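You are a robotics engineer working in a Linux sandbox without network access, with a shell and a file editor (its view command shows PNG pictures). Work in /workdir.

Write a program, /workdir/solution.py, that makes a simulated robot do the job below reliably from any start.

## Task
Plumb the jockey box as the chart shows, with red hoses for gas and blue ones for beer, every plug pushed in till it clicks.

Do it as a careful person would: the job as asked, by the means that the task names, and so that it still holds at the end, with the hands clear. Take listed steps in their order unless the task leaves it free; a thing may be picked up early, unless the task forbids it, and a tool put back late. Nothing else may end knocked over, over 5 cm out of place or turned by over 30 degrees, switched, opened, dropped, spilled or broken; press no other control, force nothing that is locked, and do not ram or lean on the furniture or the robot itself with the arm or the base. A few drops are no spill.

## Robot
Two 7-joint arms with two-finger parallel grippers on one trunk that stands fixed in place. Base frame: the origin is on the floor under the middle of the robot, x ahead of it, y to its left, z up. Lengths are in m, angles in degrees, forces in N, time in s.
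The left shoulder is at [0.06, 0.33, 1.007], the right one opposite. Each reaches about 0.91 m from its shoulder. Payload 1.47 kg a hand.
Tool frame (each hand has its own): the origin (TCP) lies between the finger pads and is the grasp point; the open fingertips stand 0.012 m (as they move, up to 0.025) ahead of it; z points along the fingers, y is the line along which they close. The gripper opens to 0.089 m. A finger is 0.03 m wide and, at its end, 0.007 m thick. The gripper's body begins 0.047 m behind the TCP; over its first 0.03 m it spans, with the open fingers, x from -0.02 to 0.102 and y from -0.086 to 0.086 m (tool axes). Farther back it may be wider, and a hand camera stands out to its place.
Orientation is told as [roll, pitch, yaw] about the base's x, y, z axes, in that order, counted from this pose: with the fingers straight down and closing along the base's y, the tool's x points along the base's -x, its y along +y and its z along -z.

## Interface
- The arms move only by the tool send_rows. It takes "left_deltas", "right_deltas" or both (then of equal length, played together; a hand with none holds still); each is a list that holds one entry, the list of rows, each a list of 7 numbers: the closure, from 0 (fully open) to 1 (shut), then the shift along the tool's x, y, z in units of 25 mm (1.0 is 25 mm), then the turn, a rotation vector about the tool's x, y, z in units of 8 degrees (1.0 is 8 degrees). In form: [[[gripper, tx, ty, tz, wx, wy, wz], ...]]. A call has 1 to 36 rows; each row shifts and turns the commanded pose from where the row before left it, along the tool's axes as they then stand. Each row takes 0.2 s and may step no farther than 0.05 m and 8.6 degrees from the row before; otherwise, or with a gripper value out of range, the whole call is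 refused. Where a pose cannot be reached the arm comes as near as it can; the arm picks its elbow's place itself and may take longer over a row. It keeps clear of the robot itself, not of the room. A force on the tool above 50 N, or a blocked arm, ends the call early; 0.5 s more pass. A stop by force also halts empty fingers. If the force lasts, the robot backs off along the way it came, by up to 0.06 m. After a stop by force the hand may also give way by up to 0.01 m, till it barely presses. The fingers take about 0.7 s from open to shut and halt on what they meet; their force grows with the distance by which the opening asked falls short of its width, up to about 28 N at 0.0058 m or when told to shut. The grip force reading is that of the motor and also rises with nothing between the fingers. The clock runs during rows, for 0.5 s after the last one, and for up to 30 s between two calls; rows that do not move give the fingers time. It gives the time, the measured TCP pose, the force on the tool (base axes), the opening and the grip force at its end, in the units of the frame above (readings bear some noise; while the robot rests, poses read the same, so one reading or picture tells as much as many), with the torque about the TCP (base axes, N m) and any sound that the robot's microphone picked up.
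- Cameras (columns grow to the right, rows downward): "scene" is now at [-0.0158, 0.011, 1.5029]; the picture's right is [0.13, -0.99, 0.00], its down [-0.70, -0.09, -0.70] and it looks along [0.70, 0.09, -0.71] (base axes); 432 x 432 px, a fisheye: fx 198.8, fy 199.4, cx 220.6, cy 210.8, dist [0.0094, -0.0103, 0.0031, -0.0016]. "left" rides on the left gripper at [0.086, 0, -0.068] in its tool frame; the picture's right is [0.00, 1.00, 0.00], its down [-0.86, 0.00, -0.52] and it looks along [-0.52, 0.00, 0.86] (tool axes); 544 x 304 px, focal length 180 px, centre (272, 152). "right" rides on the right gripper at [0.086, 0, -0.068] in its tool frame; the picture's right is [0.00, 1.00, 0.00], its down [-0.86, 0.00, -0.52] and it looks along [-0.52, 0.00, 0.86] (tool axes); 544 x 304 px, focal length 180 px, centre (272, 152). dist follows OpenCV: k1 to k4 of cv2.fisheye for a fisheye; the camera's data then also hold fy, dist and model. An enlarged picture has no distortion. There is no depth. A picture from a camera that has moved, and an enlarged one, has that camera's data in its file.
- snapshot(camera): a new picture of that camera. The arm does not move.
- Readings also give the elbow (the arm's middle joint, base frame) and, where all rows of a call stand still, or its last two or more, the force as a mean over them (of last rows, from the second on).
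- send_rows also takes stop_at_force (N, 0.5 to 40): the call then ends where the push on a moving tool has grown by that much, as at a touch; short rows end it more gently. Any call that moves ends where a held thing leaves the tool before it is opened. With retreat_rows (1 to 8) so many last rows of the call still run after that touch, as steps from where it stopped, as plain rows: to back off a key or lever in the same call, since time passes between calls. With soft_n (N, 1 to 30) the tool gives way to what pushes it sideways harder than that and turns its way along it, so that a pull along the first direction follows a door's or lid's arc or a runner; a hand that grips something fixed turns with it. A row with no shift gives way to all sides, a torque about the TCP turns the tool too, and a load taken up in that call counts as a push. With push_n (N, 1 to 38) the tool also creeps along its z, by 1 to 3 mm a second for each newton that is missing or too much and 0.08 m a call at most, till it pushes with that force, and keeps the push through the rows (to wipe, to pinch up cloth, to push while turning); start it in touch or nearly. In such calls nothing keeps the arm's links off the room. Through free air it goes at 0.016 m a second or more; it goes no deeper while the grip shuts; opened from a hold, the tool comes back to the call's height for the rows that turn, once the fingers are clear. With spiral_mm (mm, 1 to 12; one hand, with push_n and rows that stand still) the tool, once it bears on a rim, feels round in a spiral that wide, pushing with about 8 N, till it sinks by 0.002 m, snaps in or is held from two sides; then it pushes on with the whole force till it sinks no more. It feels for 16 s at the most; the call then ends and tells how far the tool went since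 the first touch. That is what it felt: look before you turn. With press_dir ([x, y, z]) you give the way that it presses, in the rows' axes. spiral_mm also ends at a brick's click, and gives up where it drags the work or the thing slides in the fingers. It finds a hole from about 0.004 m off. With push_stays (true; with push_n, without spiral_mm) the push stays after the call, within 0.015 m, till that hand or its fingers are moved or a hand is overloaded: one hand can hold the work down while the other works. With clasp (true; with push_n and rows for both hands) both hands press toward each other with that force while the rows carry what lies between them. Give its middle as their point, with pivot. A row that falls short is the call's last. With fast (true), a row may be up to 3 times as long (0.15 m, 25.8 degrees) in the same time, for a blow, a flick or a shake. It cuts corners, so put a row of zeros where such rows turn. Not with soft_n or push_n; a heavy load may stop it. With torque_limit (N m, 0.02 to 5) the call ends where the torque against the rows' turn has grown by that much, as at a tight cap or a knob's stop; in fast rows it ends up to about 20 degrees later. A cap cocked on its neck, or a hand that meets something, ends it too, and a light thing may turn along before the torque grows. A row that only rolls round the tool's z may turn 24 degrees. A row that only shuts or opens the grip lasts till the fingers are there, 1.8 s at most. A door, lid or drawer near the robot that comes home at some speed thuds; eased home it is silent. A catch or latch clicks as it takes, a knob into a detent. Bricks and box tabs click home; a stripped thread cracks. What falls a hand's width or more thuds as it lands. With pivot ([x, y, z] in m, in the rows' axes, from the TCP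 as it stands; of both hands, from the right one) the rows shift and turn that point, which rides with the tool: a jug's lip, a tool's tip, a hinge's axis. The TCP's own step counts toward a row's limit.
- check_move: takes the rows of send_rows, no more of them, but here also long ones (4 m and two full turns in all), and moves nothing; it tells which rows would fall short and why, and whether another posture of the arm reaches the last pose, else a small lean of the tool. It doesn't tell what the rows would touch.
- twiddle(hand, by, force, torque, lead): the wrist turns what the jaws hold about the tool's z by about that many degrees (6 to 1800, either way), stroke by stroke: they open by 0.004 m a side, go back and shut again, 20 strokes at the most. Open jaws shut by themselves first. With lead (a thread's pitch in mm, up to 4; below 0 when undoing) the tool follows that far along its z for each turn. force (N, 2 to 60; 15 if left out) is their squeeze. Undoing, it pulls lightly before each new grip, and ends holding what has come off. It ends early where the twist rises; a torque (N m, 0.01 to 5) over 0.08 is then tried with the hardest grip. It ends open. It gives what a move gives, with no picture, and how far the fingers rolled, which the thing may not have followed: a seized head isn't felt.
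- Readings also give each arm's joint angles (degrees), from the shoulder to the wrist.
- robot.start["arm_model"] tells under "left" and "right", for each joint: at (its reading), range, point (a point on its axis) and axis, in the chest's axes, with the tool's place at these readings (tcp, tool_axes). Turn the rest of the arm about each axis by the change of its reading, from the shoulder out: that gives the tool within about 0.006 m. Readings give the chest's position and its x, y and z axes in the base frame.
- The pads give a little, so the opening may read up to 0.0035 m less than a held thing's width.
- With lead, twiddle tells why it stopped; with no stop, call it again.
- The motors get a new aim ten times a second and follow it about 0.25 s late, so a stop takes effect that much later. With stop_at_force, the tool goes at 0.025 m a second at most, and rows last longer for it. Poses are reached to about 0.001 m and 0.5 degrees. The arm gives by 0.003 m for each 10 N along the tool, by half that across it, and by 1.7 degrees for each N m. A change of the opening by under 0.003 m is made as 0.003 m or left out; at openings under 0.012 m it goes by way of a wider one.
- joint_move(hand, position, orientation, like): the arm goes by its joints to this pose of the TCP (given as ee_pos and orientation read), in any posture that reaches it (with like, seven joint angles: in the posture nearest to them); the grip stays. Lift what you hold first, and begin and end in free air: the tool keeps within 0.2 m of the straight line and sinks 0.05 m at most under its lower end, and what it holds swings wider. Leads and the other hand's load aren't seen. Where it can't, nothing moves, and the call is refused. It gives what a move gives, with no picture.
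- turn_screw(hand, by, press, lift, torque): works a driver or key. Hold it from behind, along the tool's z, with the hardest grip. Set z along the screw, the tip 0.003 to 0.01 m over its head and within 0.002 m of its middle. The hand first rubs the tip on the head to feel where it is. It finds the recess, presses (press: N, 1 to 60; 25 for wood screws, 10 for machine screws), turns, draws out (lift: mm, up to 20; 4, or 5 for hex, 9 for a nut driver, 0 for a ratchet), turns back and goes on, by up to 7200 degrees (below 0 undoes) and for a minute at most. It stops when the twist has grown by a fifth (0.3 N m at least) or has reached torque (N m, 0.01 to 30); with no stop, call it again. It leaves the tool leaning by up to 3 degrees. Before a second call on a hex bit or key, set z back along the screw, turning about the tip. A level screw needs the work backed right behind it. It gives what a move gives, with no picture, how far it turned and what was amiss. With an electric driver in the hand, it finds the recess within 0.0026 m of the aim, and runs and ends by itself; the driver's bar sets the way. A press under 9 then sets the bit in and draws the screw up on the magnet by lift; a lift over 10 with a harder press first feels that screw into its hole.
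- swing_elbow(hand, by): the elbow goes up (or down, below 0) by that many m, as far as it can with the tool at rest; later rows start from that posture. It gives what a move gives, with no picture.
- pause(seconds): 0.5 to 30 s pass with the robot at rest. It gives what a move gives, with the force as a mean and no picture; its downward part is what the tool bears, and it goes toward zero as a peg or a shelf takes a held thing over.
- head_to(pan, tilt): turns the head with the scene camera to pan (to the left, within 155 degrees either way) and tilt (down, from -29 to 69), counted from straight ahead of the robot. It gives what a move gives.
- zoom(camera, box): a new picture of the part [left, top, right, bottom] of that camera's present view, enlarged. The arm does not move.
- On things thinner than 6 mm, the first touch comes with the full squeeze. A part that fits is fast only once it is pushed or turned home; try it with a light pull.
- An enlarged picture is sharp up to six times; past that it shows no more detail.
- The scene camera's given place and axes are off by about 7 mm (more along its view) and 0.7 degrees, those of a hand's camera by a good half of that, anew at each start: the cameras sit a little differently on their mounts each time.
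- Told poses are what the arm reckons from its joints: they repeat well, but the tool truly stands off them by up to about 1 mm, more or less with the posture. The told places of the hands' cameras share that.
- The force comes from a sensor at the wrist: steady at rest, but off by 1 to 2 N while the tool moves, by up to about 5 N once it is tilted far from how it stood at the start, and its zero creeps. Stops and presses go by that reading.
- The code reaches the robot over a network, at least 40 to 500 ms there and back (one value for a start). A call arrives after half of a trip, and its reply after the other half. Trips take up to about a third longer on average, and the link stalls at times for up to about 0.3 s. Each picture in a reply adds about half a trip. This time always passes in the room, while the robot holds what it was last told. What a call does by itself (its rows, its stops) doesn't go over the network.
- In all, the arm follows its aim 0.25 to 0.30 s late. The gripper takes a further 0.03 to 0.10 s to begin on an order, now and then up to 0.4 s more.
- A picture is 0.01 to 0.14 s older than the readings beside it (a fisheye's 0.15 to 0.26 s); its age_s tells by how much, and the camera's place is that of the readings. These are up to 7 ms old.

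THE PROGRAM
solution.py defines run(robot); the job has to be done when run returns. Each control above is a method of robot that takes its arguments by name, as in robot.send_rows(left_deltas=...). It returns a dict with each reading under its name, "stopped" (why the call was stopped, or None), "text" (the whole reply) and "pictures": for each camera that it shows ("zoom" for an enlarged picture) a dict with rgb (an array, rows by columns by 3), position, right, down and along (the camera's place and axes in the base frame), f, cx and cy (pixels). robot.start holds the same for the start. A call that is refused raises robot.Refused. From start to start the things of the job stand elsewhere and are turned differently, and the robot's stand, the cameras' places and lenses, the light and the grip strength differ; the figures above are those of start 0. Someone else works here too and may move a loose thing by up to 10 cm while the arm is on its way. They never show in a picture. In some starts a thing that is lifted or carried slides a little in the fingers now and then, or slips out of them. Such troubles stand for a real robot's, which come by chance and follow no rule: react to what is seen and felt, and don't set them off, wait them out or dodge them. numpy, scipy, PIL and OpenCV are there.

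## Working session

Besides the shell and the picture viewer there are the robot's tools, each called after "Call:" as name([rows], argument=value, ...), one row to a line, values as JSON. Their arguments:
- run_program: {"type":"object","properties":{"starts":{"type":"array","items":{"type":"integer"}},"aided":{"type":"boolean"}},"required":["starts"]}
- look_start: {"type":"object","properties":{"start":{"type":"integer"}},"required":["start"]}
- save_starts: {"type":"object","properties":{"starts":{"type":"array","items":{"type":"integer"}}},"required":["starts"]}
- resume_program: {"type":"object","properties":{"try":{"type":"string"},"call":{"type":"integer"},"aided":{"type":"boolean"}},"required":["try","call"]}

Start 0 reads:
time_s: 0.0
left_ee_pos: [0.3518, 0.1717, 1.1496]
left_orientation: [0.0, 0.0, 0.0]
left_ft_force: [0.0, 0.0, 0.0]
left_torque: [0.0, 0.0, 0.0]
left_width: 0.0888
left_gripper_force: 0.0
left_joint angles: [59.1, -28.3, -21.1, 111.2, -9.8, 95.4, -140.6]
left_elbow: [0.027, 0.422, 1.2881]
right_ee_pos: [0.3732, -0.1194, 1.1572]
right_orientation: [0.0, -0.1, 0.1]
right_ft_force: [0.0, 0.0, 0.0]
right_torque: [0.0, 0.0, 0.0]
right_width: 0.0888
right_gripper_force: 0.0
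right_joint angles: [52.9, -17.6, -14.8, 102.8, -4.5, 94.2, -141.7]
right_elbow: [0.0461, -0.3702, 1.3019]
chest position: [0.0001, 0.0001, 1.0069]
chest axes: [[1.0, 0.0, 0.0], [0.0, 1.0, 0.0], [0.0, 0.0, 1.0]]
head pan, tilt: [7.3, 45.2]
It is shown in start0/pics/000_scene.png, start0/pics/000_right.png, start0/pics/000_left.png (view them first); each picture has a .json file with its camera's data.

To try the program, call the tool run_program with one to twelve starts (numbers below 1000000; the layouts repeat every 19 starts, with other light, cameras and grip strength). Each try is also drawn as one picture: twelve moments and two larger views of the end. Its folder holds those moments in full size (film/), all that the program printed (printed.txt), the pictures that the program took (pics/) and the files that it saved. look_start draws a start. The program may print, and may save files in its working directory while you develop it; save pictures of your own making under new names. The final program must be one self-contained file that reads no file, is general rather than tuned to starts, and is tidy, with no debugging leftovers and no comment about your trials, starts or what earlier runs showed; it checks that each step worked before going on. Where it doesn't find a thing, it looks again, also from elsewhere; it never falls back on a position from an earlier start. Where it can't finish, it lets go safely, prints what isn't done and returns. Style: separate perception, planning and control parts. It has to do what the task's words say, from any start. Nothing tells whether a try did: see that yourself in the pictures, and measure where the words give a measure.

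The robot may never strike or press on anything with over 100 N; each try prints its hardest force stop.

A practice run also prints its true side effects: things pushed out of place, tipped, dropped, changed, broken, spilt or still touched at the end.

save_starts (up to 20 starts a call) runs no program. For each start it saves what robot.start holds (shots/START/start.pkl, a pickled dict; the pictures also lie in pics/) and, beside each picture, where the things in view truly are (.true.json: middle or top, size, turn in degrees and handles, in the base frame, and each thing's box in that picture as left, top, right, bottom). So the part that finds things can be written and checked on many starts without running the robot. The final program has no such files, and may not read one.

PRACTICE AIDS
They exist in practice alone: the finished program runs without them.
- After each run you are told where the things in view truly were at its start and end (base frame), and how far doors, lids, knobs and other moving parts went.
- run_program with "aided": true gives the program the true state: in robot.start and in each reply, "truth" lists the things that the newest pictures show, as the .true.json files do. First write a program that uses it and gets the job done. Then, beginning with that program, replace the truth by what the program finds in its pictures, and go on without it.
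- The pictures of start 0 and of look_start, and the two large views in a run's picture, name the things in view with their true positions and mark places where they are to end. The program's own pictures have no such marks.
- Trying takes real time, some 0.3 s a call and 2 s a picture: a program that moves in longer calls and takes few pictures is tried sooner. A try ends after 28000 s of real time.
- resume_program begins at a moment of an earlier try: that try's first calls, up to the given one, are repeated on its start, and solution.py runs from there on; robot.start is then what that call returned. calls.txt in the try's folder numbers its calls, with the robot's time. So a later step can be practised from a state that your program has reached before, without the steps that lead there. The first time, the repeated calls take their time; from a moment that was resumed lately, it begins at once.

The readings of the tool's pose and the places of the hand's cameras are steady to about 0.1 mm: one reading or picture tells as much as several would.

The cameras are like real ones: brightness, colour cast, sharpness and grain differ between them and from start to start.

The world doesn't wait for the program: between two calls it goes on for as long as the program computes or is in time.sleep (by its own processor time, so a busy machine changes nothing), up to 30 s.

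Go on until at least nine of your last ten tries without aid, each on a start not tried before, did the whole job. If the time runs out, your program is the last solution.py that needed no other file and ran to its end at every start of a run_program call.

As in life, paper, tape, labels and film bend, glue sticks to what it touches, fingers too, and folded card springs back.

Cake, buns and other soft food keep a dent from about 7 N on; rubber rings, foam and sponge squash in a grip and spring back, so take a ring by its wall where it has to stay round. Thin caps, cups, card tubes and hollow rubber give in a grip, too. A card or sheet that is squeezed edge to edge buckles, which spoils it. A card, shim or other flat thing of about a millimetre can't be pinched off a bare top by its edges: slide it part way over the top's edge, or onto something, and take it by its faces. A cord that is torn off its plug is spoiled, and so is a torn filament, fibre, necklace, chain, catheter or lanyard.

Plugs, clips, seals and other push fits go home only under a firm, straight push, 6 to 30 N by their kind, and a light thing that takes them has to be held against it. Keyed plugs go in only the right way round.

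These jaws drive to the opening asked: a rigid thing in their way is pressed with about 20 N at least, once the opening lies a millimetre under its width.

```bash
cd /workdir; ls -laR . | head -50; cat start0/pics/*.json; nproc; free -g; python3 -c "import cv2, scipy, numpy; print(cv2.__version__, scipy.__version__, numpy.__version__)"; python3 --version; pip list 2>/dev/null
```

```text
.:
total 16
drwxr-xr-x  4 agent agent 4096 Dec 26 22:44 .
drwxr-xr-x 22 root  root  4096 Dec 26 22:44 ..
drwxr-xr-x  2 agent agent 4096 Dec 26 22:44 pics
drwxr-xr-x  3 agent agent 4096 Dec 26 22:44 start0

./pics:
total 8
drwxr-xr-x 2 agent agent 4096 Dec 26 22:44 .
drwxr-xr-x 4 agent agent 4096 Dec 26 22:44 ..

./start0:
total 12
drwxr-xr-x 3 agent agent 4096 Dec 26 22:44 .
drwxr-xr-x 4 agent agent 4096 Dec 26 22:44 ..
drwxr-xr-x 2 agent agent 4096 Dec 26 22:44 pics

./start0/pics:
total 712
drwxr-xr-x 2 agent agent   4096 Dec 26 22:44 .
drwxr-xr-x 3 agent agent   4096 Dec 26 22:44 ..
-rw-r--r-- 1 agent agent    188 Jan  1  1970 000_left.json
-rw-r--r-- 1 agent agent 218528 Jan  1  1970 000_left.png
-rw-r--r-- 1 agent agent    195 Jan  1  1970 000_right.json
-rw-r--r-- 1 agent agent 241884 Jan  1  1970 000_right.png
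-rw-r--r-- 1 agent agent    273 Jan  1  1970 000_scene.json
-rw-r--r-- 1 agent agent 240091 Jan  1  1970 000_scene.png
{"position": [0.2646, 0.1712, 1.2174], "right": [0.0001, 1.0, 0.0], "down": [0.8559, -0.0002, 0.517], "along": [0.517, -0.0, -0.8559], "f": 179.8, "cx": 272.0, "cy": 152.0, "age_s": 0.034}{"position": [0.2857, -0.1195, 1.2254], "right": [-0.0018, 1.0, -0.0005], "down": [0.855, 0.0019, 0.5185], "along": [0.5185, 0.0005, -0.855], "f": 179.8, "cx": 272.0, "cy": 152.0, "age_s": 0.024}{"position": [-0.0158, 0.011, 1.5029], "right": [0.1272, -0.9919, 0.0], "down": [-0.7042, -0.0903, -0.7042], "along": [0.6985, 0.0896, -0.71], "f": 198.8, "cx": 220.6, "cy": 210.8, "fy": 199.4, "dist": [0.0094, -0.0103, 0.0031, -0.0016], "model": "fisheye", "age_s": 0.244}2
               total        used        free      shared  buff/cache   available
Mem:               3           0           3           0           0           3
Swap:              0           0           0
4.12.0 1.16.1 2.3.5
Python 3.13.15
```

View /workdir/start0/pics/000_scene.png

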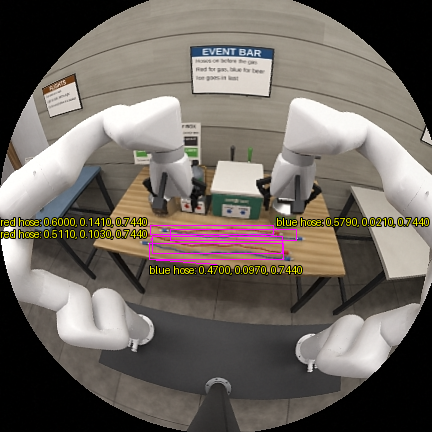

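View /workdir/start0/pics/000_right.png

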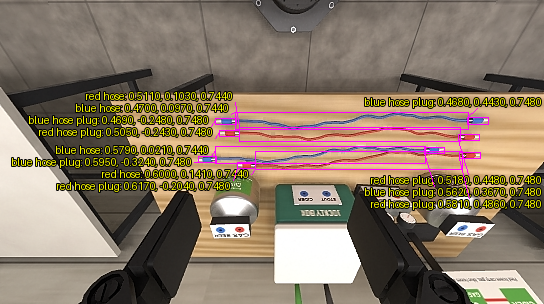

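View /workdir/start0/pics/000_left.png

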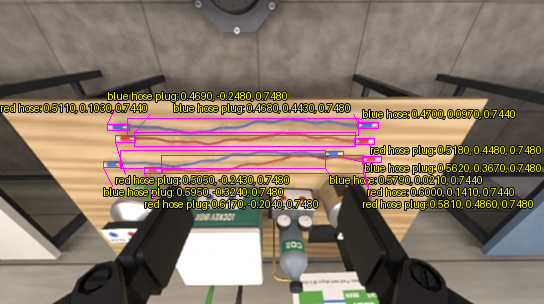

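Call:
save_starts(starts=[0,1,2,3,4,5,6,7,8,9,10,11,12,13,14,15,16,17,18])

```text
shots/0: start.pkl, pics/000_scene.true.json, pics/000_right.true.json, pics/000_left.true.json
shots/1: start.pkl, pics/000_scene.true.json, pics/000_right.true.json, pics/000_left.true.json
shots/2: start.pkl, pics/000_scene.true.json, pics/000_right.true.json, pics/000_left.true.json
shots/3: start.pkl, pics/000_scene.true.json, pics/000_right.true.json, pics/000_left.true.json
shots/4: start.pkl, pics/000_scene.true.json, pics/000_right.true.json, pics/000_left.true.json
shots/5: start.pkl, pics/000_scene.true.json, pics/000_right.true.json, pics/000_left.true.json
shots/6: start.pkl, pics/000_scene.true.json, pics/000_right.true.json, pics/000_left.true.json
shots/7: start.pkl, pics/000_scene.true.json, pics/000_right.true.json, pics/000_left.true.json
shots/8: start.pkl, pics/000_scene.true.json, pics/000_right.true.json, pics/000_left.true.json
shots/9: start.pkl, pics/000_scene.true.json, pics/000_right.true.json, pics/000_left.true.json
shots/10: start.pkl, pics/000_scene.true.json, pics/000_right.true.json, pics/000_left.true.json
shots/11: start.pkl, pics/000_scene.true.json, pics/000_right.true.json, pics/000_left.true.json
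shots/12: start.pkl, pics/000_scene.true.json, pics/000_right.true.json, pics/000_left.true.json
shots/13: start.pkl, pics/000_scene.true.json, pics/000_right.true.json, pics/000_left.true.json
shots/14: start.pkl, pics/000_scene.true.json, pics/000_right.true.json, pics/000_left.true.json
shots/15: start.pkl, pics/000_scene.true.json, pics/000_right.true.json, pics/000_left.true.json
shots/16: start.pkl, pics/000_scene.true.json, pics/000_right.true.json, pics/000_left.true.json
shots/17: start.pkl, pics/000_scene.true.json, pics/000_right.true.json, pics/000_left.true.json
shots/18: start.pkl, pics/000_scene.true.json, pics/000_right.true.json, pics/000_left.true.json
```

Call:
look_start(start=1)

```text
time_s: 0.0
left_ee_pos: [0.3391, 0.1959, 1.1816]
left_orientation: [0.0, 0.0, 0.0]
left_ft_force: [0.0, 0.0, 0.0]
left_torque: [0.0, 0.0, 0.0]
left_width: 0.0888
left_gripper_force: 0.1
left_joint angles: [59.6, -30.8, -21.2, 107.1, -10.9, 101.8, -141.2]
left_elbow: [0.0222, 0.4332, 1.2841]
right_ee_pos: [0.3721, -0.1228, 1.2166]
right_orientation: [0.0, 0.0, 0.0]
right_ft_force: [0.0, 0.0, 0.0]
right_torque: [0.0, 0.0, 0.0]
right_width: 0.0888
right_gripper_force: 0.0
right_joint angles: [53.6, -13.6, -15.8, 88.8, -3.8, 104.3, -142.7]
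right_elbow: [0.0601, -0.3539, 1.3039]
chest position: [0.0001, -0.0002, 1.0071]
chest axes: [[1.0, 0.0, 0.0], [0.0, 1.0, 0.0], [0.0, 0.0, 1.0]]
head pan, tilt: [8.5, 53.3]
pictures: runs/002_start1/pics/000_scene.png, runs/002_start1/pics/000_right.png, runs/002_start1/pics/000_left.png
```

```bash
cd /workdir; ls shots/0 shots/0/pics; cat shots/0/pics/000_right.true.json; echo; cat shots/0/pics/000_scene.true.json; echo; python3 -c "
import pickle
d=pickle.load(open('shots/0/start.pkl','rb'))
for k,v in d.items():
    if k=='pictures':
        for c,p in v.items(): print(c,{a:(b.shape if hasattr(b,'shape') and b.ndim==3 else b) for a,b in p.items()})
    else: print(k,':',v)
"
```

```text
shots/0:
pics
start.pkl

shots/0/pics:
000_left.json
000_left.png
000_left.true.json
000_right.json
000_right.png
000_right.true.json
000_scene.json
000_scene.png
000_scene.true.json
{"time_s": 0.0, "things": [{"name": "blue hose", "centre": [0.47, 0.097, 0.744], "corners": [[0.469, -0.223, 0.748], [0.468, 0.417, 0.748], [0.468, 0.417, 0.748], [0.469, -0.223, 0.748]], "top_z": 0.748, "box": [235, 112, 468, 129]}, {"name": "blue hose plug", "centre": [0.468, 0.443, 0.748], "size": [0.017, 0.017, 0.055], "yaw": 178.0, "tilt": 90, "foot_top_z": [0.74, 0.757], "box": [467, 117, 488, 124]}, {"name": "blue hose plug", "centre": [0.469, -0.248, 0.748], "size": [0.017, 0.017, 0.055], "yaw": 176.0, "tilt": 90, "foot_top_z": [0.74, 0.757], "box": [215, 118, 236, 124]}, {"name": "red hose", "centre": [0.511, 0.103, 0.744], "corners": [[0.505, -0.218, 0.748], [0.518, 0.422, 0.748], [0.518, 0.422, 0.748], [0.505, -0.218, 0.748]], "top_z": 0.748, "box": [239, 127, 460, 141]}, {"name": "red hose plug", "centre": [0.518, 0.448, 0.748], "size": [0.017, 0.017, 0.055], "yaw": 176.0, "tilt": 90, "foot_top_z":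 [0.74, 0.757], "box": [458, 134, 479, 140]}, {"name": "red hose plug", "centre": [0.505, -0.243, 0.748], "size": [0.017, 0.017, 0.055], "yaw": 177.0, "tilt": 90, "foot_top_z": [0.74, 0.757], "box": [219, 130, 239, 136]}, {"name": "blue hose", "centre": [0.579, 0.021, 0.744], "corners": [[0.594, -0.299, 0.748], [0.563, 0.341, 0.748], [0.563, 0.341, 0.748], [0.594, -0.299, 0.748]], "top_z": 0.748, "box": [215, 146, 425, 163]}, {"name": "blue hose plug", "centre": [0.562, 0.367, 0.748], "size": [0.017, 0.017, 0.055], "yaw": 176.0, "tilt": 90, "foot_top_z": [0.74, 0.757], "box": [424, 147, 444, 153]}, {"name": "blue hose plug", "centre": [0.595, -0.324, 0.748], "size": [0.017, 0.017, 0.055], "yaw": 127.0, "tilt": 90, "foot_top_z": [0.74, 0.757], "box": [198, 156, 216, 162]}, {"name": "red hose", "centre": [0.6, 0.141, 0.744], "corners": [[0.619, -0.178, 0.748], [0.582, 0.461, 0.748], [0.582, 0.461, 0.748], [0.619, -0.178, 0.748]], "top_z": 0.748, "box": [255, 151, 462, 169]}, {"name": "red hose plug", "centre": [0.581, 0.486, 0.748], "size": [0.017, 0.017, 0.055], "yaw": 166.0, "tilt": 90, "foot_top_z": [0.74, 0.757], "box": [459, 152, 480, 158]}, {"name": "red hose plug", "centre": [0.617, -0.204, 0.748], "size": [0.017, 0.017, 0.055], "yaw": 129.0, "tilt": 90, "foot_top_z": [0.74, 0.757], "box": [237, 162, 255, 168]}]}
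{"time_s": 0.0, "things": [{"name": "blue hose", "centre": [0.47, 0.097, 0.744], "corners": [[0.469, -0.223, 0.748], [0.468, 0.417, 0.748], [0.468, 0.417, 0.748], [0.469, -0.223, 0.748]], "top_z": 0.748, "box": [149, 243, 283, 259]}, {"name": "blue hose plug", "centre": [0.468, 0.443, 0.748], "size": [0.017, 0.017, 0.055], "yaw": 178.0, "tilt": 90, "foot_top_z": [0.74, 0.757]}, {"name": "blue hose plug", "centre": [0.469, -0.248, 0.748], "size": [0.017, 0.017, 0.055], "yaw": 176.0, "tilt": 90, "foot_top_z": [0.74, 0.757]}, {"name": "red hose", "centre": [0.511, 0.103, 0.744], "corners": [[0.505, -0.218, 0.748], [0.518, 0.422, 0.748], [0.518, 0.422, 0.748], [0.505, -0.218, 0.748]], "top_z": 0.748, "box": [152, 236, 282, 253]}, {"name": "red hose plug", "centre": [0.518, 0.448, 0.748], "size": [0.017, 0.017, 0.055], "yaw": 176.0, "tilt": 90, "foot_top_z": [0.74, 0.757]}, {"name": "red hose plug", "centre": [0.505, -0.243, 0.748], "size": [0.017, 0.017, 0.055], "yaw": 177.0, "tilt": 90, "foot_top_z": [0.74, 0.757]}, {"name": "blue hose", "centre": [0.579, 0.021, 0.744], "corners": [[0.594, -0.299, 0.748], [0.563, 0.341, 0.748], [0.563, 0.341, 0.748], [0.594, -0.299, 0.748]], "top_z": 0.748, "box": [170, 229, 296, 240]}, {"name": "blue hose plug", "centre": [0.562, 0.367, 0.748], "size": [0.017, 0.017, 0.055], "yaw": 176.0, "tilt": 90, "foot_top_z": [0.74, 0.757]}, {"name": "blue hose plug", "centre": [0.595, -0.324, 0.748], "size": [0.017, 0.017, 0.055], "yaw": 127.0, "tilt": 90, "foot_top_z": [0.74, 0.757]}, {"name": "red hose", "centre": [0.6, 0.141, 0.744], "corners": [[0.619, -0.178, 0.748], [0.582, 0.461, 0.748], [0.582, 0.461, 0.748], [0.619, -0.178, 0.748]], "top_z": 0.748, "box": [150, 225, 273, 234]}, {"name": "red hose plug", "centre": [0.581, 0.486, 0.748], "size":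 [0.017, 0.017, 0.055], "yaw": 166.0, "tilt": 90, "foot_top_z": [0.74, 0.757]}, {"name": "red hose plug", "centre": [0.617, -0.204, 0.748], "size": [0.017, 0.017, 0.055], "yaw": 129.0, "tilt": 90, "foot_top_z": [0.74, 0.757]}]}
stopped : None
text : time_s: 0.0
left_ee_pos: [0.3518, 0.1717, 1.1496]
left_orientation: [0.0, 0.0, 0.0]
left_ft_force: [0.0, 0.0, 0.0]
left_torque: [0.0, 0.0, 0.0]
left_width: 0.0888
left_gripper_force: 0.0
left_joint angles: [59.1, -28.3, -21.1, 111.2, -9.8, 95.4, -140.6]
left_elbow: [0.027, 0.422, 1.2881]
right_ee_pos: [0.3732, -0.1194, 1.1572]
right_orientation: [0.0, -0.1, 0.1]
right_ft_force: [0.0, 0.0, 0.0]
right_torque: [0.0, 0.0, 0.0]
right_width: 0.0888
right_gripper_force: 0.0
right_joint angles: [52.9, -17.6, -14.8, 102.8, -4.5, 94.2, -141.7]
right_elbow: [0.0461, -0.3702, 1.3019]
chest position: [0.0001, 0.0001, 1.0069]
chest axes: [[1.0, 0.0, 0.0], [0.0, 1.0, 0.0], [0.0, 0.0, 1.0]]
head pan, tilt: [7.3, 45.2]
time_s : 0.0
left_ee_pos : [0.3518, 0.1717, 1.1496]
left_orientation : [0.0, 0.0, 0.0]
left_ft_force : [0.0, 0.0, 0.0]
left_torque : [0.0, 0.0, 0.0]
left_width : 0.0888
left_gripper_force : 0.0
left_joint angles : [59.1, -28.3, -21.1, 111.2, -9.8, 95.4, -140.6]
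left_elbow : [0.027, 0.422, 1.2881]
right_ee_pos : [0.3732, -0.1194, 1.1572]
right_orientation : [0.0, -0.1, 0.1]
right_ft_force : [0.0, 0.0, 0.0]
right_torque : [0.0, 0.0, 0.0]
right_width : 0.0888
right_gripper_force : 0.0
right_joint angles : [52.9, -17.6, -14.8, 102.8, -4.5, 94.2, -141.7]
right_elbow : [0.0461, -0.3702, 1.3019]
chest position : [0.0001, 0.0001, 1.0069]
chest axes : [[1.0, 0.0, 0.0], [0.0, 1.0, 0.0], [0.0, 0.0, 1.0]]
head pan, tilt : [7.3, 45.2]
scene {'position': array([-0.0158,  0.011 ,  1.5029]), 'right': array([ 0.1272, -0.9919,  0.    ]), 'down': array([-0.7042, -0.0903, -0.7042]), 'along': array([ 0.6985,  0.0896, -0.71  ]), 'f': 198.8, 'cx': 220.6, 'cy': 210.8, 'fy': 199.4, 'dist': array([ 0.0094, -0.0103,  0.0031, -0.0016]), 'model': 'fisheye', 'age_s': 0.244, 'rgb': (432, 432, 3)}
right {'position': array([ 0.2857, -0.1195,  1.2254]), 'right': array([-1.8e-03,  1.0e+00, -5.0e-04]), 'down': array([0.855 , 0.0019, 0.5185]), 'along': array([ 5.185e-01,  5.000e-04, -8.550e-01]), 'f': 179.8, 'cx': 272.0, 'cy': 152.0, 'age_s': 0.024, 'rgb': (304, 544, 3)}
left {'position': array([0.2646, 0.1712, 1.2174]), 'right': array([1.e-04, 1.e+00, 0.e+00]), 'down': array([ 8.559e-01, -2.000e-04,  5.170e-01]), 'along': array([ 0.517 , -0.    , -0.8559]), 'f': 179.8, 'cx': 272.0, 'cy': 152.0, 'age_s': 0.034, 'rgb': (304, 544, 3)}
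arm_model : {'left': {'at': [59.1, -28.3, -21.05, 111.2, -9.84, 95.41, -140.58], 'range': [[-175.0, 175.0], [-116.0, 118.0], [-175.0, 175.0], [-3.0, 181.0], [-175.0, 175.0], [-95.0, 178.0], [-175.0, 175.0]], 'point': [[0.06, 0.33, 0.0], [0.06, 0.33, 0.0], [-0.0113, 0.4492, 0.258], [0.027, 0.4219, 0.2812], [0.2932, 0.22, 0.3894], [0.2932, 0.22, 0.3894], [0.3519, 0.1718, 0.2924]], 'axis': [[0.0, 0.0, -1.0], [0.8581, 0.5135, 0.0], [0.2435, -0.4068, -0.8805], [0.6384, 0.7506, -0.1703], [-0.7688, 0.6325, -0.0941], [0.6353, 0.7722, -0.0001], [0.0002, 0.0, 1.0]], 'slides': [False, False, False, False, False, False, False], 'tcp': [0.3518, 0.1718, 0.1426], 'tool_axes': [[-1.0, 0.0004, 0.0002], [0.0004, 1.0, 0.0], [-0.0002, 0.0, -1.0]]}, 'right': {'at': [52.9, -17.64, -14.85, 102.82, -4.54, 94.22, -141.72], 'range': [[-175.0, 175.0], [-116.0, 118.0], [-175.0, 175.0], [-3.0, 181.0], [-175.0, 175.0], [-95.0, 178.0], [-175.0, 175.0]], 'point': [[0.06, -0.33, 0.0], [0.06, -0.33, 0.0], [0.0064, -0.4008, 0.2792], [0.0463, -0.3704, 0.2946], [0.3133, -0.1666, 0.3971], [0.3133, -0.1666, 0.3971], [0.373, -0.1194, 0.3001]], 'axis': [[0.0, 0.0, 1.0], [-0.7975, 0.6033, 0.0], [-0.1829, -0.2417, 0.953], [-0.6236, 0.7779, 0.0777], [0.7817, 0.6193, 0.0742], [-0.6209, 0.7839, -0.0013], [0.0013, -0.0006, -1.0]], 'slides': [False, False, False, False, False, False, False], 'tcp': [0.3732, -0.1195, 0.1503], 'tool_axes': [[-1.0, -0.0018, -0.0013], [-0.0018, 1.0, -0.0006], [0.0013, -0.0006, -1.0]]}}
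```

```bash
cd /workdir; mkdir -p v; python3 -c "
import cv2, numpy as np
for g in range(3):
    ims=[]
    for s in range(g*6,g*6+6):
        a=cv2.imread(f'shots/{s}/pics/000_right.png');b=cv2.imread(f'shots/{s}/pics/000_left.png')
        c=cv2.imread(f'shots/{s}/pics/000_scene.png')[20:324]
        ims.append(np.hstack([c,a[::-1,::-1],b[::-1,::-1]]))
    cv2.imwrite(f'v/m{g}.png',np.vstack(ims))
"
```

```text
(no output)
```

View /workdir/v/m0.png

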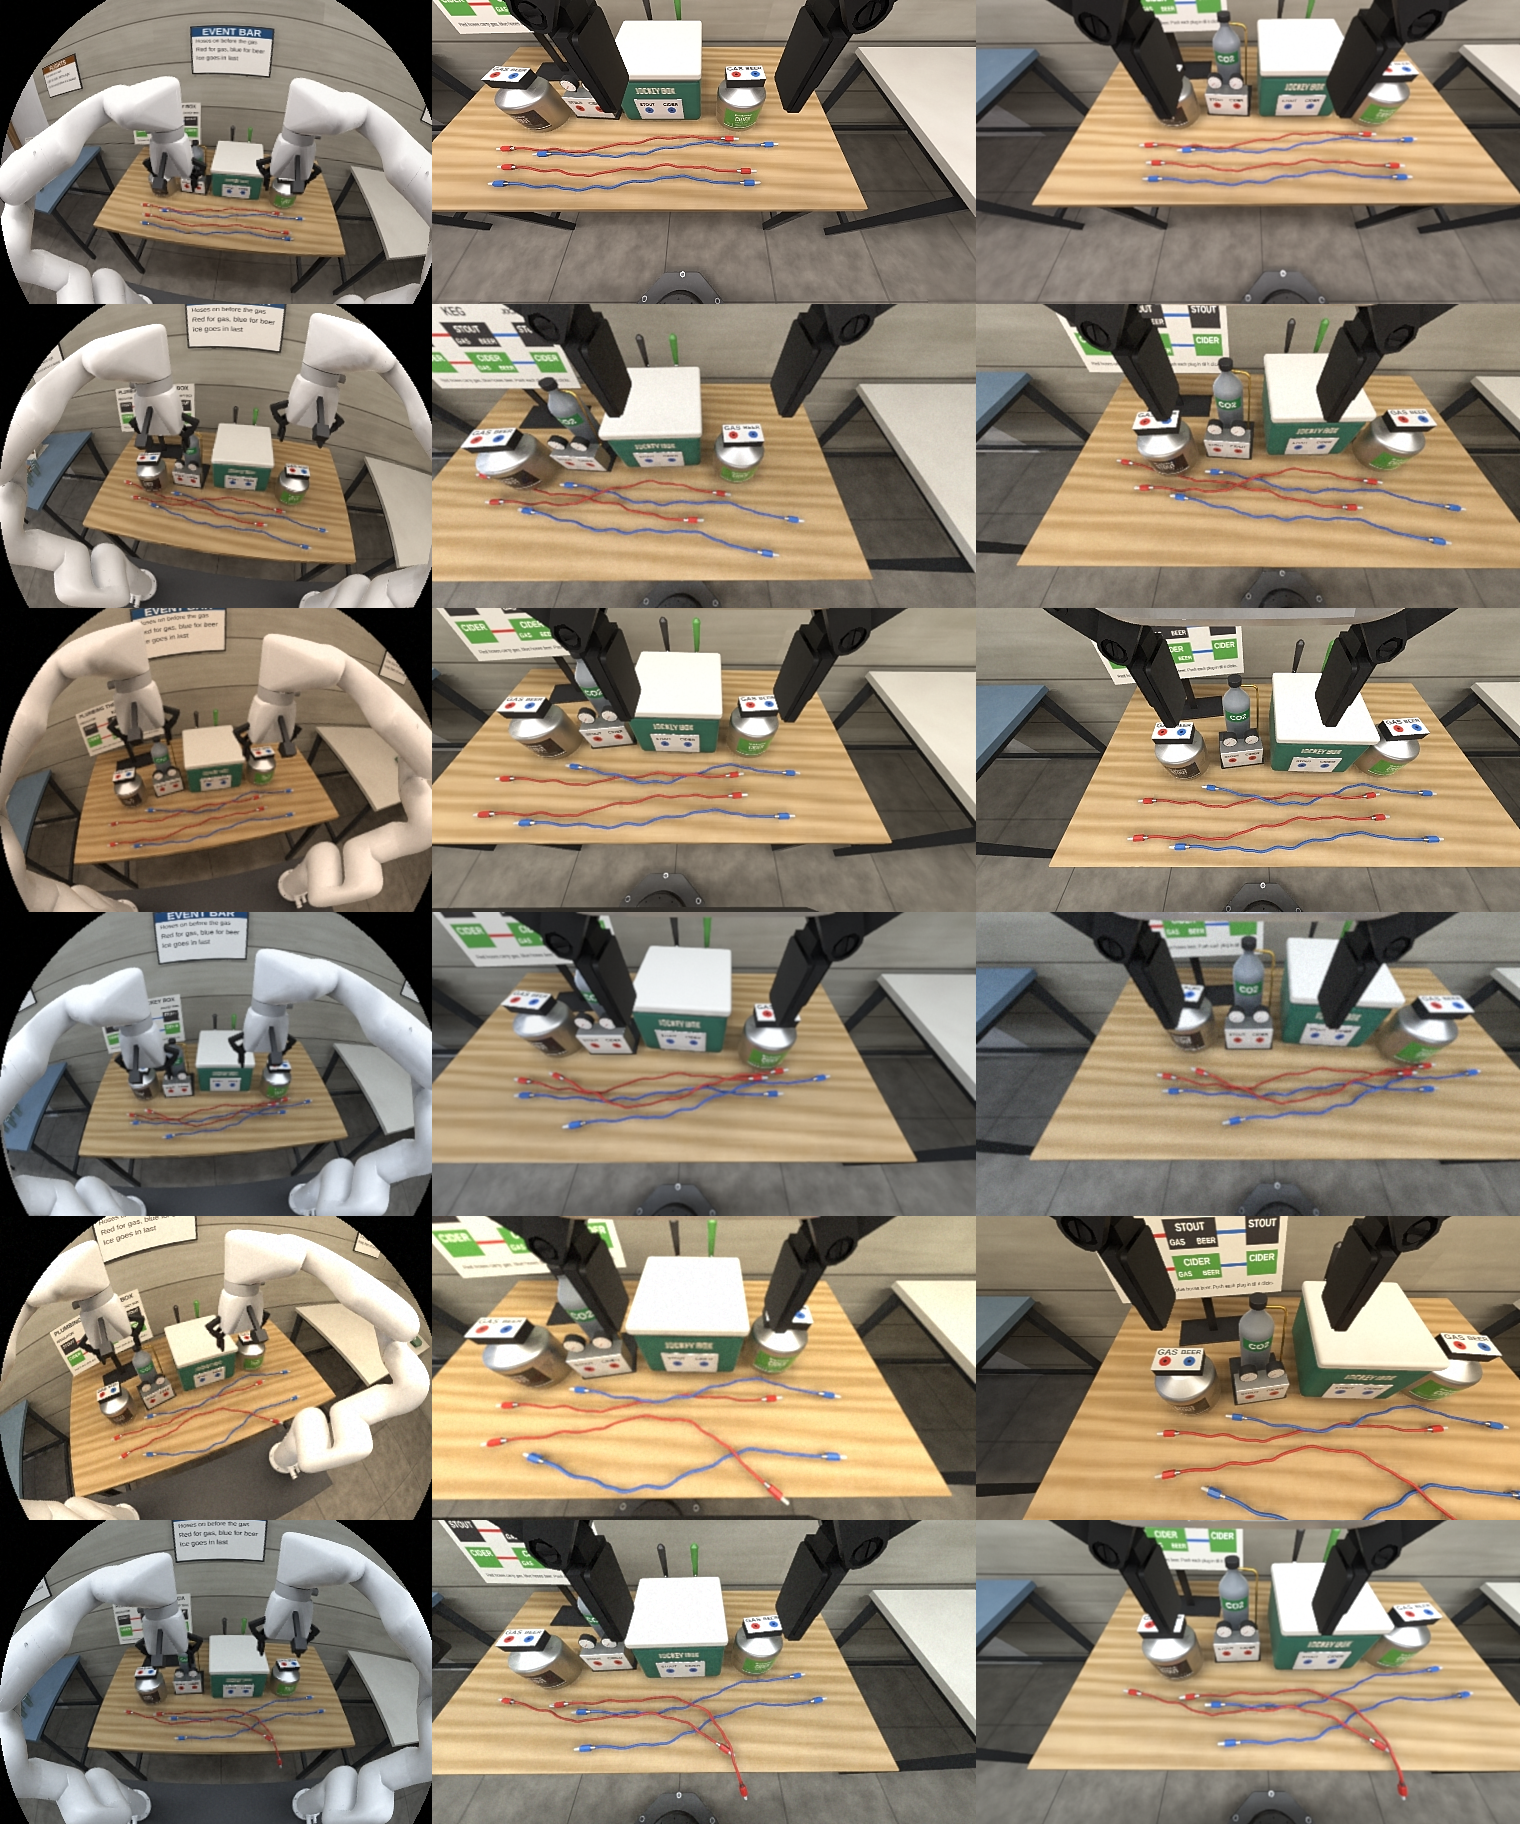

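```bash
cd /workdir; python3 -c "
import cv2, numpy as np
ims=[]
for s in range(6,19):
    a=cv2.imread(f'shots/{s}/pics/000_right.png')
    a=a[::-1,::-1].copy(); cv2.putText(a,str(s),(5,295),0,0.8,(0,255,255),2)
    ims.append(a)
while len(ims)%3: ims.append(np.zeros_like(a))
cv2.imwrite('v/m1.png',np.vstack([np.hstack(ims[i:i+3]) for i in range(0,len(ims),3)]))
"
python3 - <<'E'
import json,glob
for s in range(19):
    seen={}
    for c in ['scene','right','left']:
        for t in json.load(open(f'/workdir/shots/{s}/pics/000_{c}.true.json'))['things']:
            seen[(t['name'],tuple(t.get('centre',[])))]=t
    print(s, ' '.join(f"{k[0][0]}{k[1]}" for k in seen if 'plug' in k[0]), set(k[0] for k in seen if 'hose' not in k[0]))
E
```

```text
0 b(0.468, 0.443, 0.748) b(0.469, -0.248, 0.748) r(0.518, 0.448, 0.748) r(0.505, -0.243, 0.748) b(0.562, 0.367, 0.748) b(0.595, -0.324, 0.748) r(0.581, 0.486, 0.748) r(0.617, -0.204, 0.748) set()
1 b(0.499, 0.298, 0.748) b(0.393, -0.384, 0.748) r(0.532, 0.582, 0.748) r(0.392, -0.098, 0.748) b(0.419, 0.388, 0.748) b(0.308, -0.294, 0.748) r(0.446, 0.497, 0.748) r(0.471, -0.182, 0.748) set()
2 b(0.347, 0.259, 0.748) b(0.365, -0.432, 0.748) r(0.369, 0.379, 0.748) r(0.424, -0.31, 0.748) b(0.518, 0.194, 0.748) b(0.497, -0.482, 0.748) r(0.475, 0.383, 0.748) r(0.491, -0.307, 0.748) set()
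3 b(0.383, 0.187, 0.748) b(0.518, -0.488, 0.748) r(0.523, 0.29, 0.749) r(0.54, -0.37, 0.748) b(0.463, 0.354, 0.748) b(0.467, -0.337, 0.748) r(0.508, 0.381, 0.748) r(0.516, -0.301, 0.749) {'twin gas regulator'}
4 b(0.276, 0.153, 0.748) b(0.275, -0.52, 0.748) r(0.309, 0.261, 0.748) r(0.208, -0.376, 0.749) b(0.442, 0.11, 0.748) b(0.424, -0.565, 0.748) r(0.399, 0.281, 0.748) r(0.415, -0.409, 0.748) {'jockey box', 'twin gas regulator', 'small cider keg', 'small stout keg'}
5 b(0.359, 0.172, 0.748) b(0.492, -0.5, 0.748) r(0.496, 0.457, 0.748) r(0.353, -0.204, 0.749) b(0.459, 0.216, 0.748) b(0.579, -0.459, 0.748) r(0.483, 0.291, 0.748) r(0.259, -0.249, 0.707) set()
6 b(0.561, 0.199, 0.748) b(0.582, -0.493, 0.748) r(0.397, 0.373, 0.748) r(0.449, -0.313, 0.748) b(0.509, 0.227, 0.749) b(0.468, -0.463, 0.748) r(0.47, 0.392, 0.748) r(0.562, -0.293, 0.748) set()
7 b(0.401, 0.342, 0.748) b(0.467, -0.346, 0.748) r(0.47, 0.495, 0.748) r(0.483, -0.196, 0.748) b(0.499, 0.384, 0.748) b(0.515, -0.307, 0.748) r(0.542, 0.474, 0.748) r(0.543, -0.217, 0.748) set()
8 b(0.249, 0.283, 0.748) b(0.287, -0.407, 0.748) r(0.355, 0.476, 0.748) r(0.363, -0.201, 0.749) b(0.372, 0.261, 0.748) b(0.359, -0.426, 0.748) r(0.39, 0.335, 0.748) r(0.399, -0.356, 0.748) {'small cider keg', 'twin gas regulator', 'jockey box', 'small stout keg'}
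9 b(0.283, 0.219, 0.748) b(0.24, -0.47, 0.748) r(0.318, 0.371, 0.748) r(0.332, -0.32, 0.748) b(0.358, 0.253, 0.748) b(0.4, -0.436, 0.748) r(0.411, 0.368, 0.748) r(0.46, -0.312, 0.748) {'small cider keg', 'twin gas regulator', 'jockey box', 'small stout keg'}
10 b(0.272, 0.273, 0.748) b(0.286, -0.418, 0.748) r(0.388, 0.395, 0.748) r(0.321, -0.291, 0.748) b(0.397, 0.071, 0.749) b(0.402, -0.566, 0.748) r(0.437, 0.345, 0.748) r(0.301, -0.322, 0.75) {'small cider keg', 'twin gas regulator', 'jockey box'}
11 b(0.287, 0.31, 0.748) b(0.309, -0.382, 0.748) r(0.339, 0.385, 0.748) r(0.317, -0.282, 0.748) b(0.358, 0.198, 0.748) b(0.353, -0.475, 0.748) r(0.419, 0.392, 0.748) r(0.389, -0.299, 0.748) {'small cider keg', 'twin gas regulator', 'jockey box'}
12 b(0.437, 0.394, 0.748) b(0.392, -0.298, 0.748) r(0.38, 0.357, 0.748) r(0.464, -0.325, 0.748) b(0.503, 0.451, 0.748) b(0.5, -0.24, 0.748) r(0.658, 0.534, 0.748) r(0.589, -0.144, 0.748) set()
13 b(0.265, 0.153, 0.748) b(0.308, -0.537, 0.748) r(0.329, 0.364, 0.748) r(0.34, -0.328, 0.748) b(0.36, 0.175, 0.748) b(0.391, -0.513, 0.748) r(0.401, 0.208, 0.748) r(0.339, -0.464, 0.748) {'small cider keg', 'twin gas regulator', 'small stout keg'}
14 b(0.314, 0.254, 0.748) b(0.35, -0.437, 0.748) r(0.369, 0.405, 0.748) r(0.373, -0.286, 0.748) b(0.494, 0.235, 0.748) b(0.565, -0.452, 0.748) r(0.485, 0.406, 0.748) r(0.454, -0.284, 0.748) {'twin gas regulator'}
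15 b(0.295, 0.207, 0.748) b(0.368, -0.481, 0.749) r(0.359, 0.311, 0.748) r(0.393, -0.375, 0.748) b(0.423, 0.1, 0.748) b(0.329, -0.579, 0.748) r(0.482, 0.367, 0.748) r(0.453, -0.324, 0.748) {'twin gas regulator'}
16 b(0.405, 0.359, 0.748) b(0.45, -0.297, 0.748) r(0.491, 0.437, 0.748) r(0.392, -0.244, 0.748) b(0.489, 0.293, 0.748) b(0.487, -0.398, 0.748) r(0.54, 0.398, 0.748) r(0.535, -0.293, 0.748) set()
17 b(0.314, 0.299, 0.748) b(0.294, -0.392, 0.748) r(0.375, 0.501, 0.748) r(0.448, -0.177, 0.748) b(0.4, 0.364, 0.748) b(0.368, -0.323, 0.748) r(0.444, 0.397, 0.748) r(0.464, -0.294, 0.748) set()
18 b(0.288, 0.363, 0.748) b(0.304, -0.328, 0.748) r(0.388, 0.609, 0.748) r(0.355, -0.082, 0.748) b(0.345, 0.407, 0.748) b(0.351, -0.284, 0.748) r(0.391, 0.433, 0.748) r(0.408, -0.255, 0.748) {'jockey box', 'twin gas regulator', 'small cider keg'}
```

View /workdir/v/m1.png

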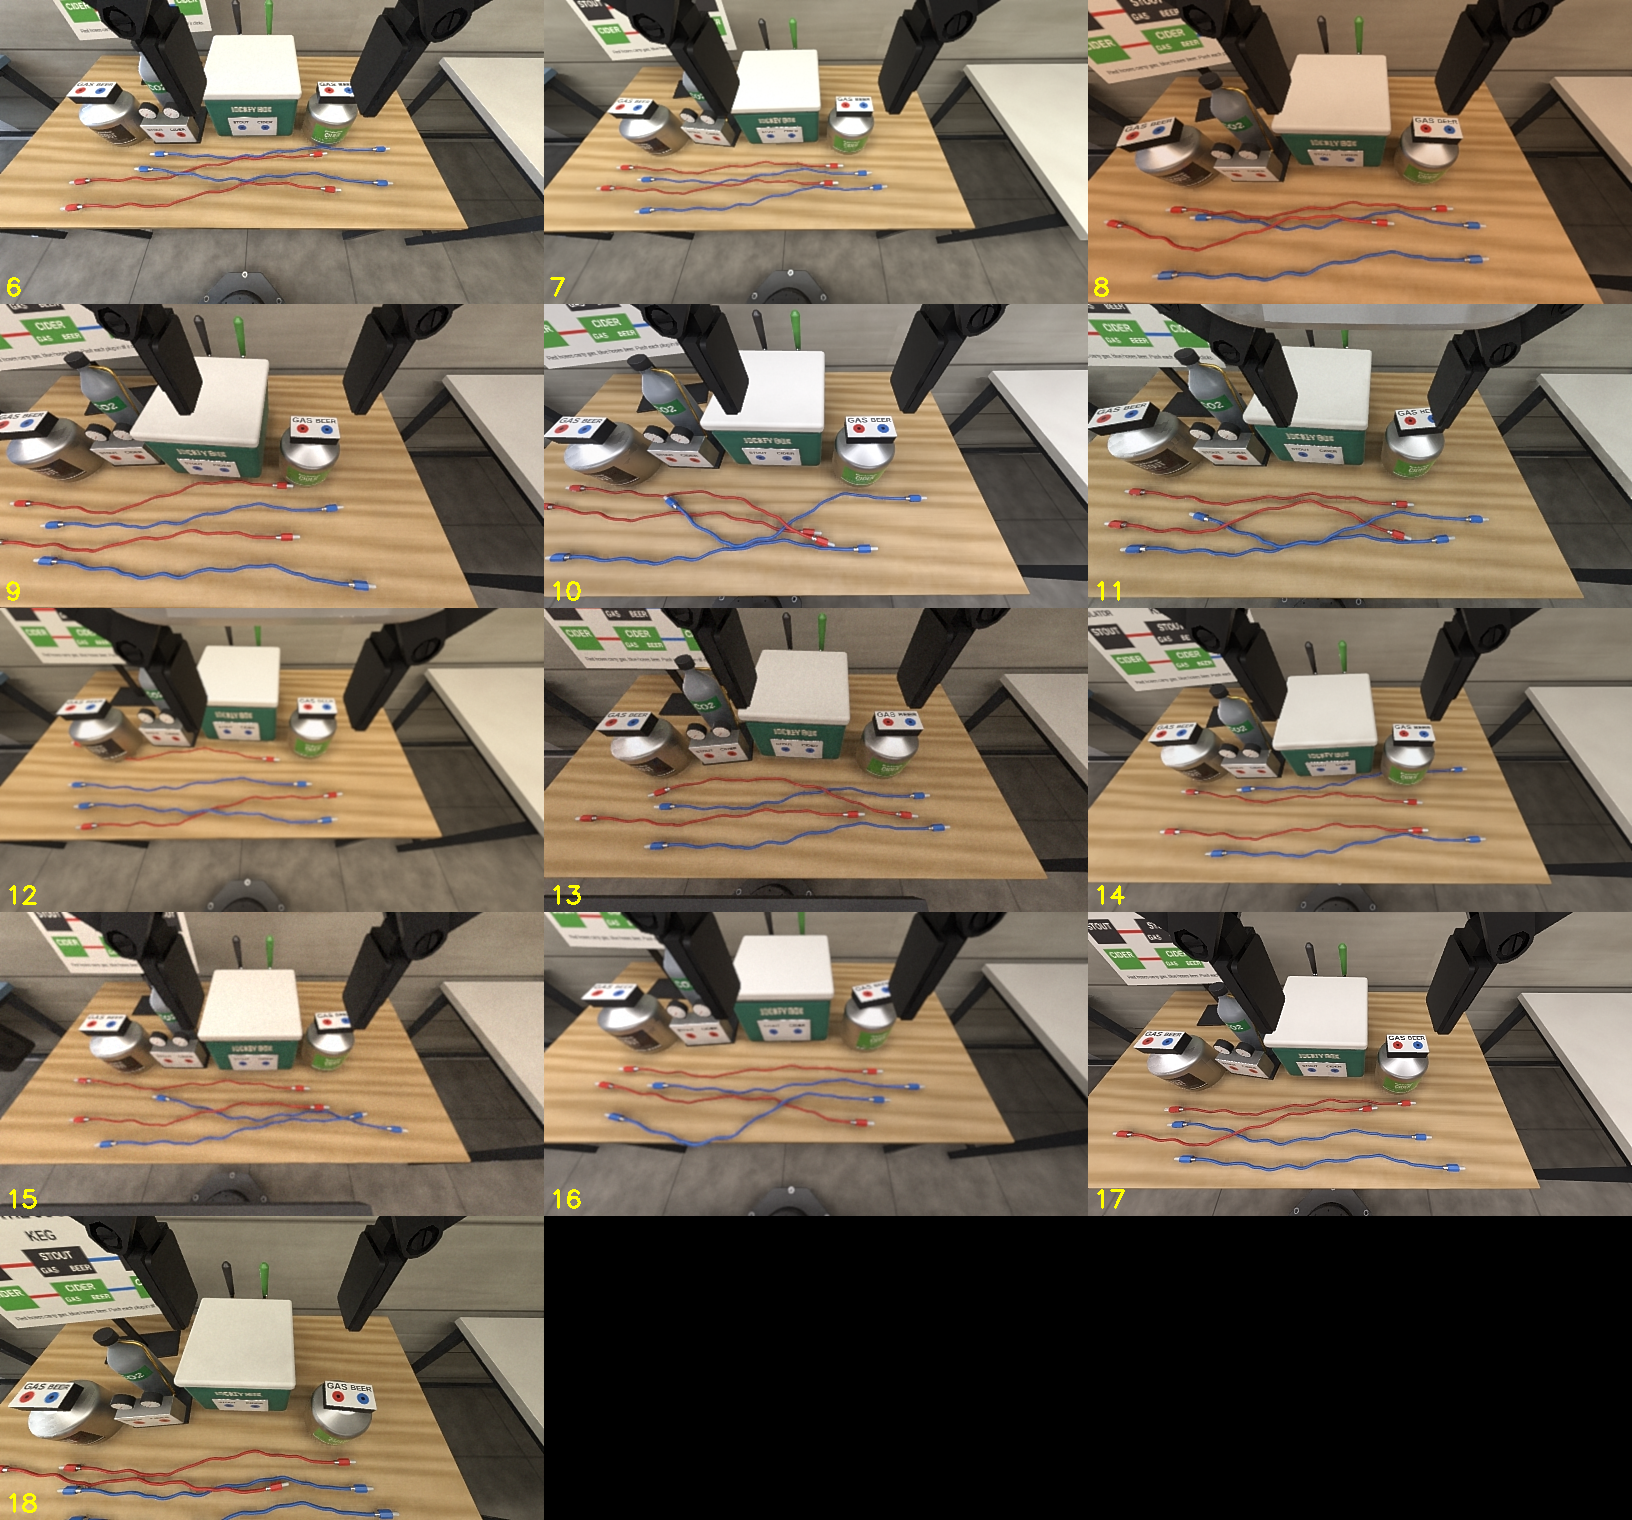

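```bash
cd /workdir; python3 - <<'E'
import json,glob,pickle
for s in range(19):
    seen={}
    for c in ['scene','right','left']:
        for t in json.load(open(f'/workdir/shots/{s}/pics/000_{c}.true.json'))['things']:
            if 'hose' not in t['name']: t.pop('box',None); seen[t['name']]=t
    d=pickle.load(open(f'shots/{s}/start.pkl','rb'))
    print(s,d['left_ee_pos'],d['right_ee_pos'],d['chest position'],d['head pan, tilt'], d['pictures']['left']['f'],d['pictures']['right']['f'])
    if s in (4,8,9,13):
      for k,t in seen.items(): print('   ',t)
E
cat > solution.py <<'E'
import numpy as np
def run(robot):
    print(robot.start.get('truth'))
    r=robot.joint_move(hand='left',position=[0.25,0.45,1.1],orientation=[0,0,0])
    print(r['text'])
    r=robot.joint_move(hand='right',position=[0.25,-0.5,1.1],orientation=[0,0,0])
    r=robot.head_to(pan=10,tilt=35)
    print(r['text'], list(r['pictures']))
    r=robot.snapshot(camera='scene')
    print(r['text']); print(r.get('truth'))
    r=robot.zoom(camera='scene',box=[130,130,250,250])
    print(r['text'],{k:(v.shape if k=='rgb' else v) for k,v in r['pictures']['zoom'].items()})
    r=robot.zoom(camera='scene',box=[110,170,330,330])
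    r=robot.joint_move(hand='right',position=[0.42,-0.1,0.85],orientation=[0,-30,0])
    print(r['text'])
    r=robot.snapshot(camera='right')
    r=robot.zoom(camera='right',box=[200,100,340,200])
    print(r['text'],{k:(v.shape if k=='rgb' else v) for k,v in r['pictures']['zoom'].items()})
    print(r.get('truth'))
E
```

```text
0 [0.3518, 0.1717, 1.1496] [0.3732, -0.1194, 1.1572] [0.0001, 0.0001, 1.0069] [7.3, 45.2] 179.8 179.8
1 [0.3391, 0.1959, 1.1816] [0.3721, -0.1228, 1.2166] [0.0001, -0.0002, 1.0071] [8.5, 53.3] 179.8 179.8
2 [0.3855, 0.0694, 1.2116] [0.3297, -0.2108, 1.1742] [0.0, 0.0001, 1.0069] [-11.4, 54.2] 179.8 179.8
3 [0.3617, 0.15, 1.1305] [0.3658, -0.1394, 1.1524] [0.0001, 0.0001, 1.0071] [-5.2, 52.7] 179.8 179.8
4 [0.384, 0.0768, 1.1655] [0.3226, -0.2217, 1.1306] [-0.0002, -0.0001, 1.007] [-23.0, 59.4] 179.8 179.8
    {'name': 'twin gas regulator', 'centre': [0.566, 0.055, 0.873], 'size': [0.15, 0.16, 0.266], 'yaw': -81.0, 'tilt': 0, 'foot_top_z': [0.74, 1.006]}
    {'name': 'small stout keg', 'centre': [0.515, 0.23, 0.823], 'size': [0.146, 0.146, 0.166], 'yaw': -90.0, 'tilt': 0, 'foot_top_z': [0.74, 0.906]}
    {'name': 'jockey box', 'centre': [0.664, -0.197, 0.874], 'size': [0.258, 0.344, 0.268], 'yaw': -91.0, 'tilt': 0, 'foot_top_z': [0.74, 1.008]}
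    {'name': 'small cider keg', 'centre': [0.56, -0.426, 0.823], 'size': [0.146, 0.146, 0.166], 'yaw': -95.0, 'tilt': 0, 'foot_top_z': [0.74, 0.906]}
5 [0.3703, 0.1273, 1.1539] [0.3618, -0.1483, 1.2008] [0.0, 0.0002, 1.0069] [0.1, 55.2] 179.8 179.8
6 [0.3754, 0.1117, 1.2161] [0.3612, -0.1516, 1.1654] [0.0001, 0.0, 1.007] [-1.6, 45.9] 179.8 179.8
7 [0.355, 0.1658, 1.1423] [0.3615, -0.1514, 1.216] [0.0001, 0.0, 1.0069] [15.6, 52.7] 179.8 179.8
8 [0.4183, 0.1982, 1.1148] [0.3624, -0.1484, 1.1624] [-0.0, -0.0, 1.0068] [-8.8, 53.9] 179.8 179.8
    {'name': 'twin gas regulator', 'centre': [0.551, 0.149, 0.873], 'size': [0.15, 0.16, 0.266], 'yaw': -90.0, 'tilt': 0, 'foot_top_z': [0.74, 1.006]}
    {'name': 'small stout keg', 'centre': [0.521, 0.338, 0.823], 'size': [0.146, 0.146, 0.166], 'yaw': -72.0, 'tilt': 0, 'foot_top_z': [0.74, 0.906]}
    {'name': 'small cider keg', 'centre': [0.535, -0.317, 0.823], 'size': [0.146, 0.146, 0.166], 'yaw': -93.0, 'tilt': 0, 'foot_top_z': [0.74, 0.906]}
    {'name': 'jockey box', 'centre': [0.687, -0.085, 0.874], 'size': [0.258, 0.344, 0.268], 'yaw': -91.0, 'tilt': 0, 'foot_top_z': [0.74, 1.008]}
9 [0.3827, 0.0845, 1.1555] [0.3651, -0.2852, 1.1456] [-0.0, -0.0001, 1.0069] [-9.6, 55.5] 179.8 179.8
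    {'name': 'small cider keg', 'centre': [0.528, -0.375, 0.823], 'size': [0.146, 0.146, 0.166], 'yaw': -93.0, 'tilt': 0, 'foot_top_z': [0.74, 0.906]}
    {'name': 'twin gas regulator', 'centre': [0.604, 0.111, 0.873], 'size': [0.15, 0.16, 0.266], 'yaw': -88.0, 'tilt': 0, 'foot_top_z': [0.74, 1.006]}
    {'name': 'jockey box', 'centre': [0.656, -0.139, 0.874], 'size': [0.258, 0.344, 0.268], 'yaw': -94.0, 'tilt': 0, 'foot_top_z': [0.74, 1.008]}
    {'name': 'small stout keg', 'centre': [0.543, 0.289, 0.823], 'size': [0.146, 0.146, 0.166], 'yaw': -85.0, 'tilt': 0, 'foot_top_z': [0.74, 0.906]}
10 [0.3197, 0.0257, 1.1676] [0.3427, -0.3108, 1.1462] [0.0, 0.0001, 1.0069] [-2.1, 55.3] 179.8 179.8
11 [0.3759, 0.1095, 1.2] [0.342, -0.191, 1.1263] [0.0, -0.0, 1.007] [-1.5, 55.9] 179.8 179.8
12 [0.3423, 0.1904, 1.1885] [0.3617, -0.1494, 1.1868] [0.0001, 0.0001, 1.0069] [-2.8, 48.3] 179.8 179.8
13 [0.3846, 0.0747, 1.1806] [0.3112, -0.2381, 1.1619] [-0.0001, 0.0003, 1.007] [-20.8, 45.8] 179.8 179.8
    {'name': 'twin gas regulator', 'centre': [0.576, 0.053, 0.873], 'size': [0.15, 0.16, 0.266], 'yaw': -83.0, 'tilt': 0, 'foot_top_z': [0.74, 1.006]}
    {'name': 'small stout keg', 'centre': [0.515, 0.23, 0.823], 'size': [0.146, 0.146, 0.166], 'yaw': -90.0, 'tilt': 0, 'foot_top_z': [0.74, 0.906]}
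    {'name': 'small cider keg', 'centre': [0.515, -0.425, 0.823], 'size': [0.146, 0.146, 0.166], 'yaw': -90.0, 'tilt': 0, 'foot_top_z': [0.74, 0.906]}
14 [0.339, 0.1961, 1.1785] [0.3722, -0.1223, 1.2109] [-0.0, 0.0001, 1.0069] [-0.5, 50.0] 179.8 179.8
15 [0.3187, 0.0391, 1.1446] [0.3147, -0.2338, 1.2001] [-0.0001, 0.0, 1.0071] [-19.9, 54.4] 179.8 179.8
16 [0.3541, 0.1665, 1.1145] [0.37, -0.1285, 1.136] [-0.0001, 0.0001, 1.007] [-6.4, 46.8] 179.8 179.8
17 [0.3537, 0.1679, 1.1921] [0.3628, -0.1474, 1.2107] [-0.0002, -0.0, 1.007] [16.3, 58.4] 179.8 179.8
18 [0.3319, 0.2065, 1.1768] [0.4583, -0.0617, 1.2008] [0.0001, -0.0001, 1.0071] [-6.9, 48.8] 179.8 179.8
```

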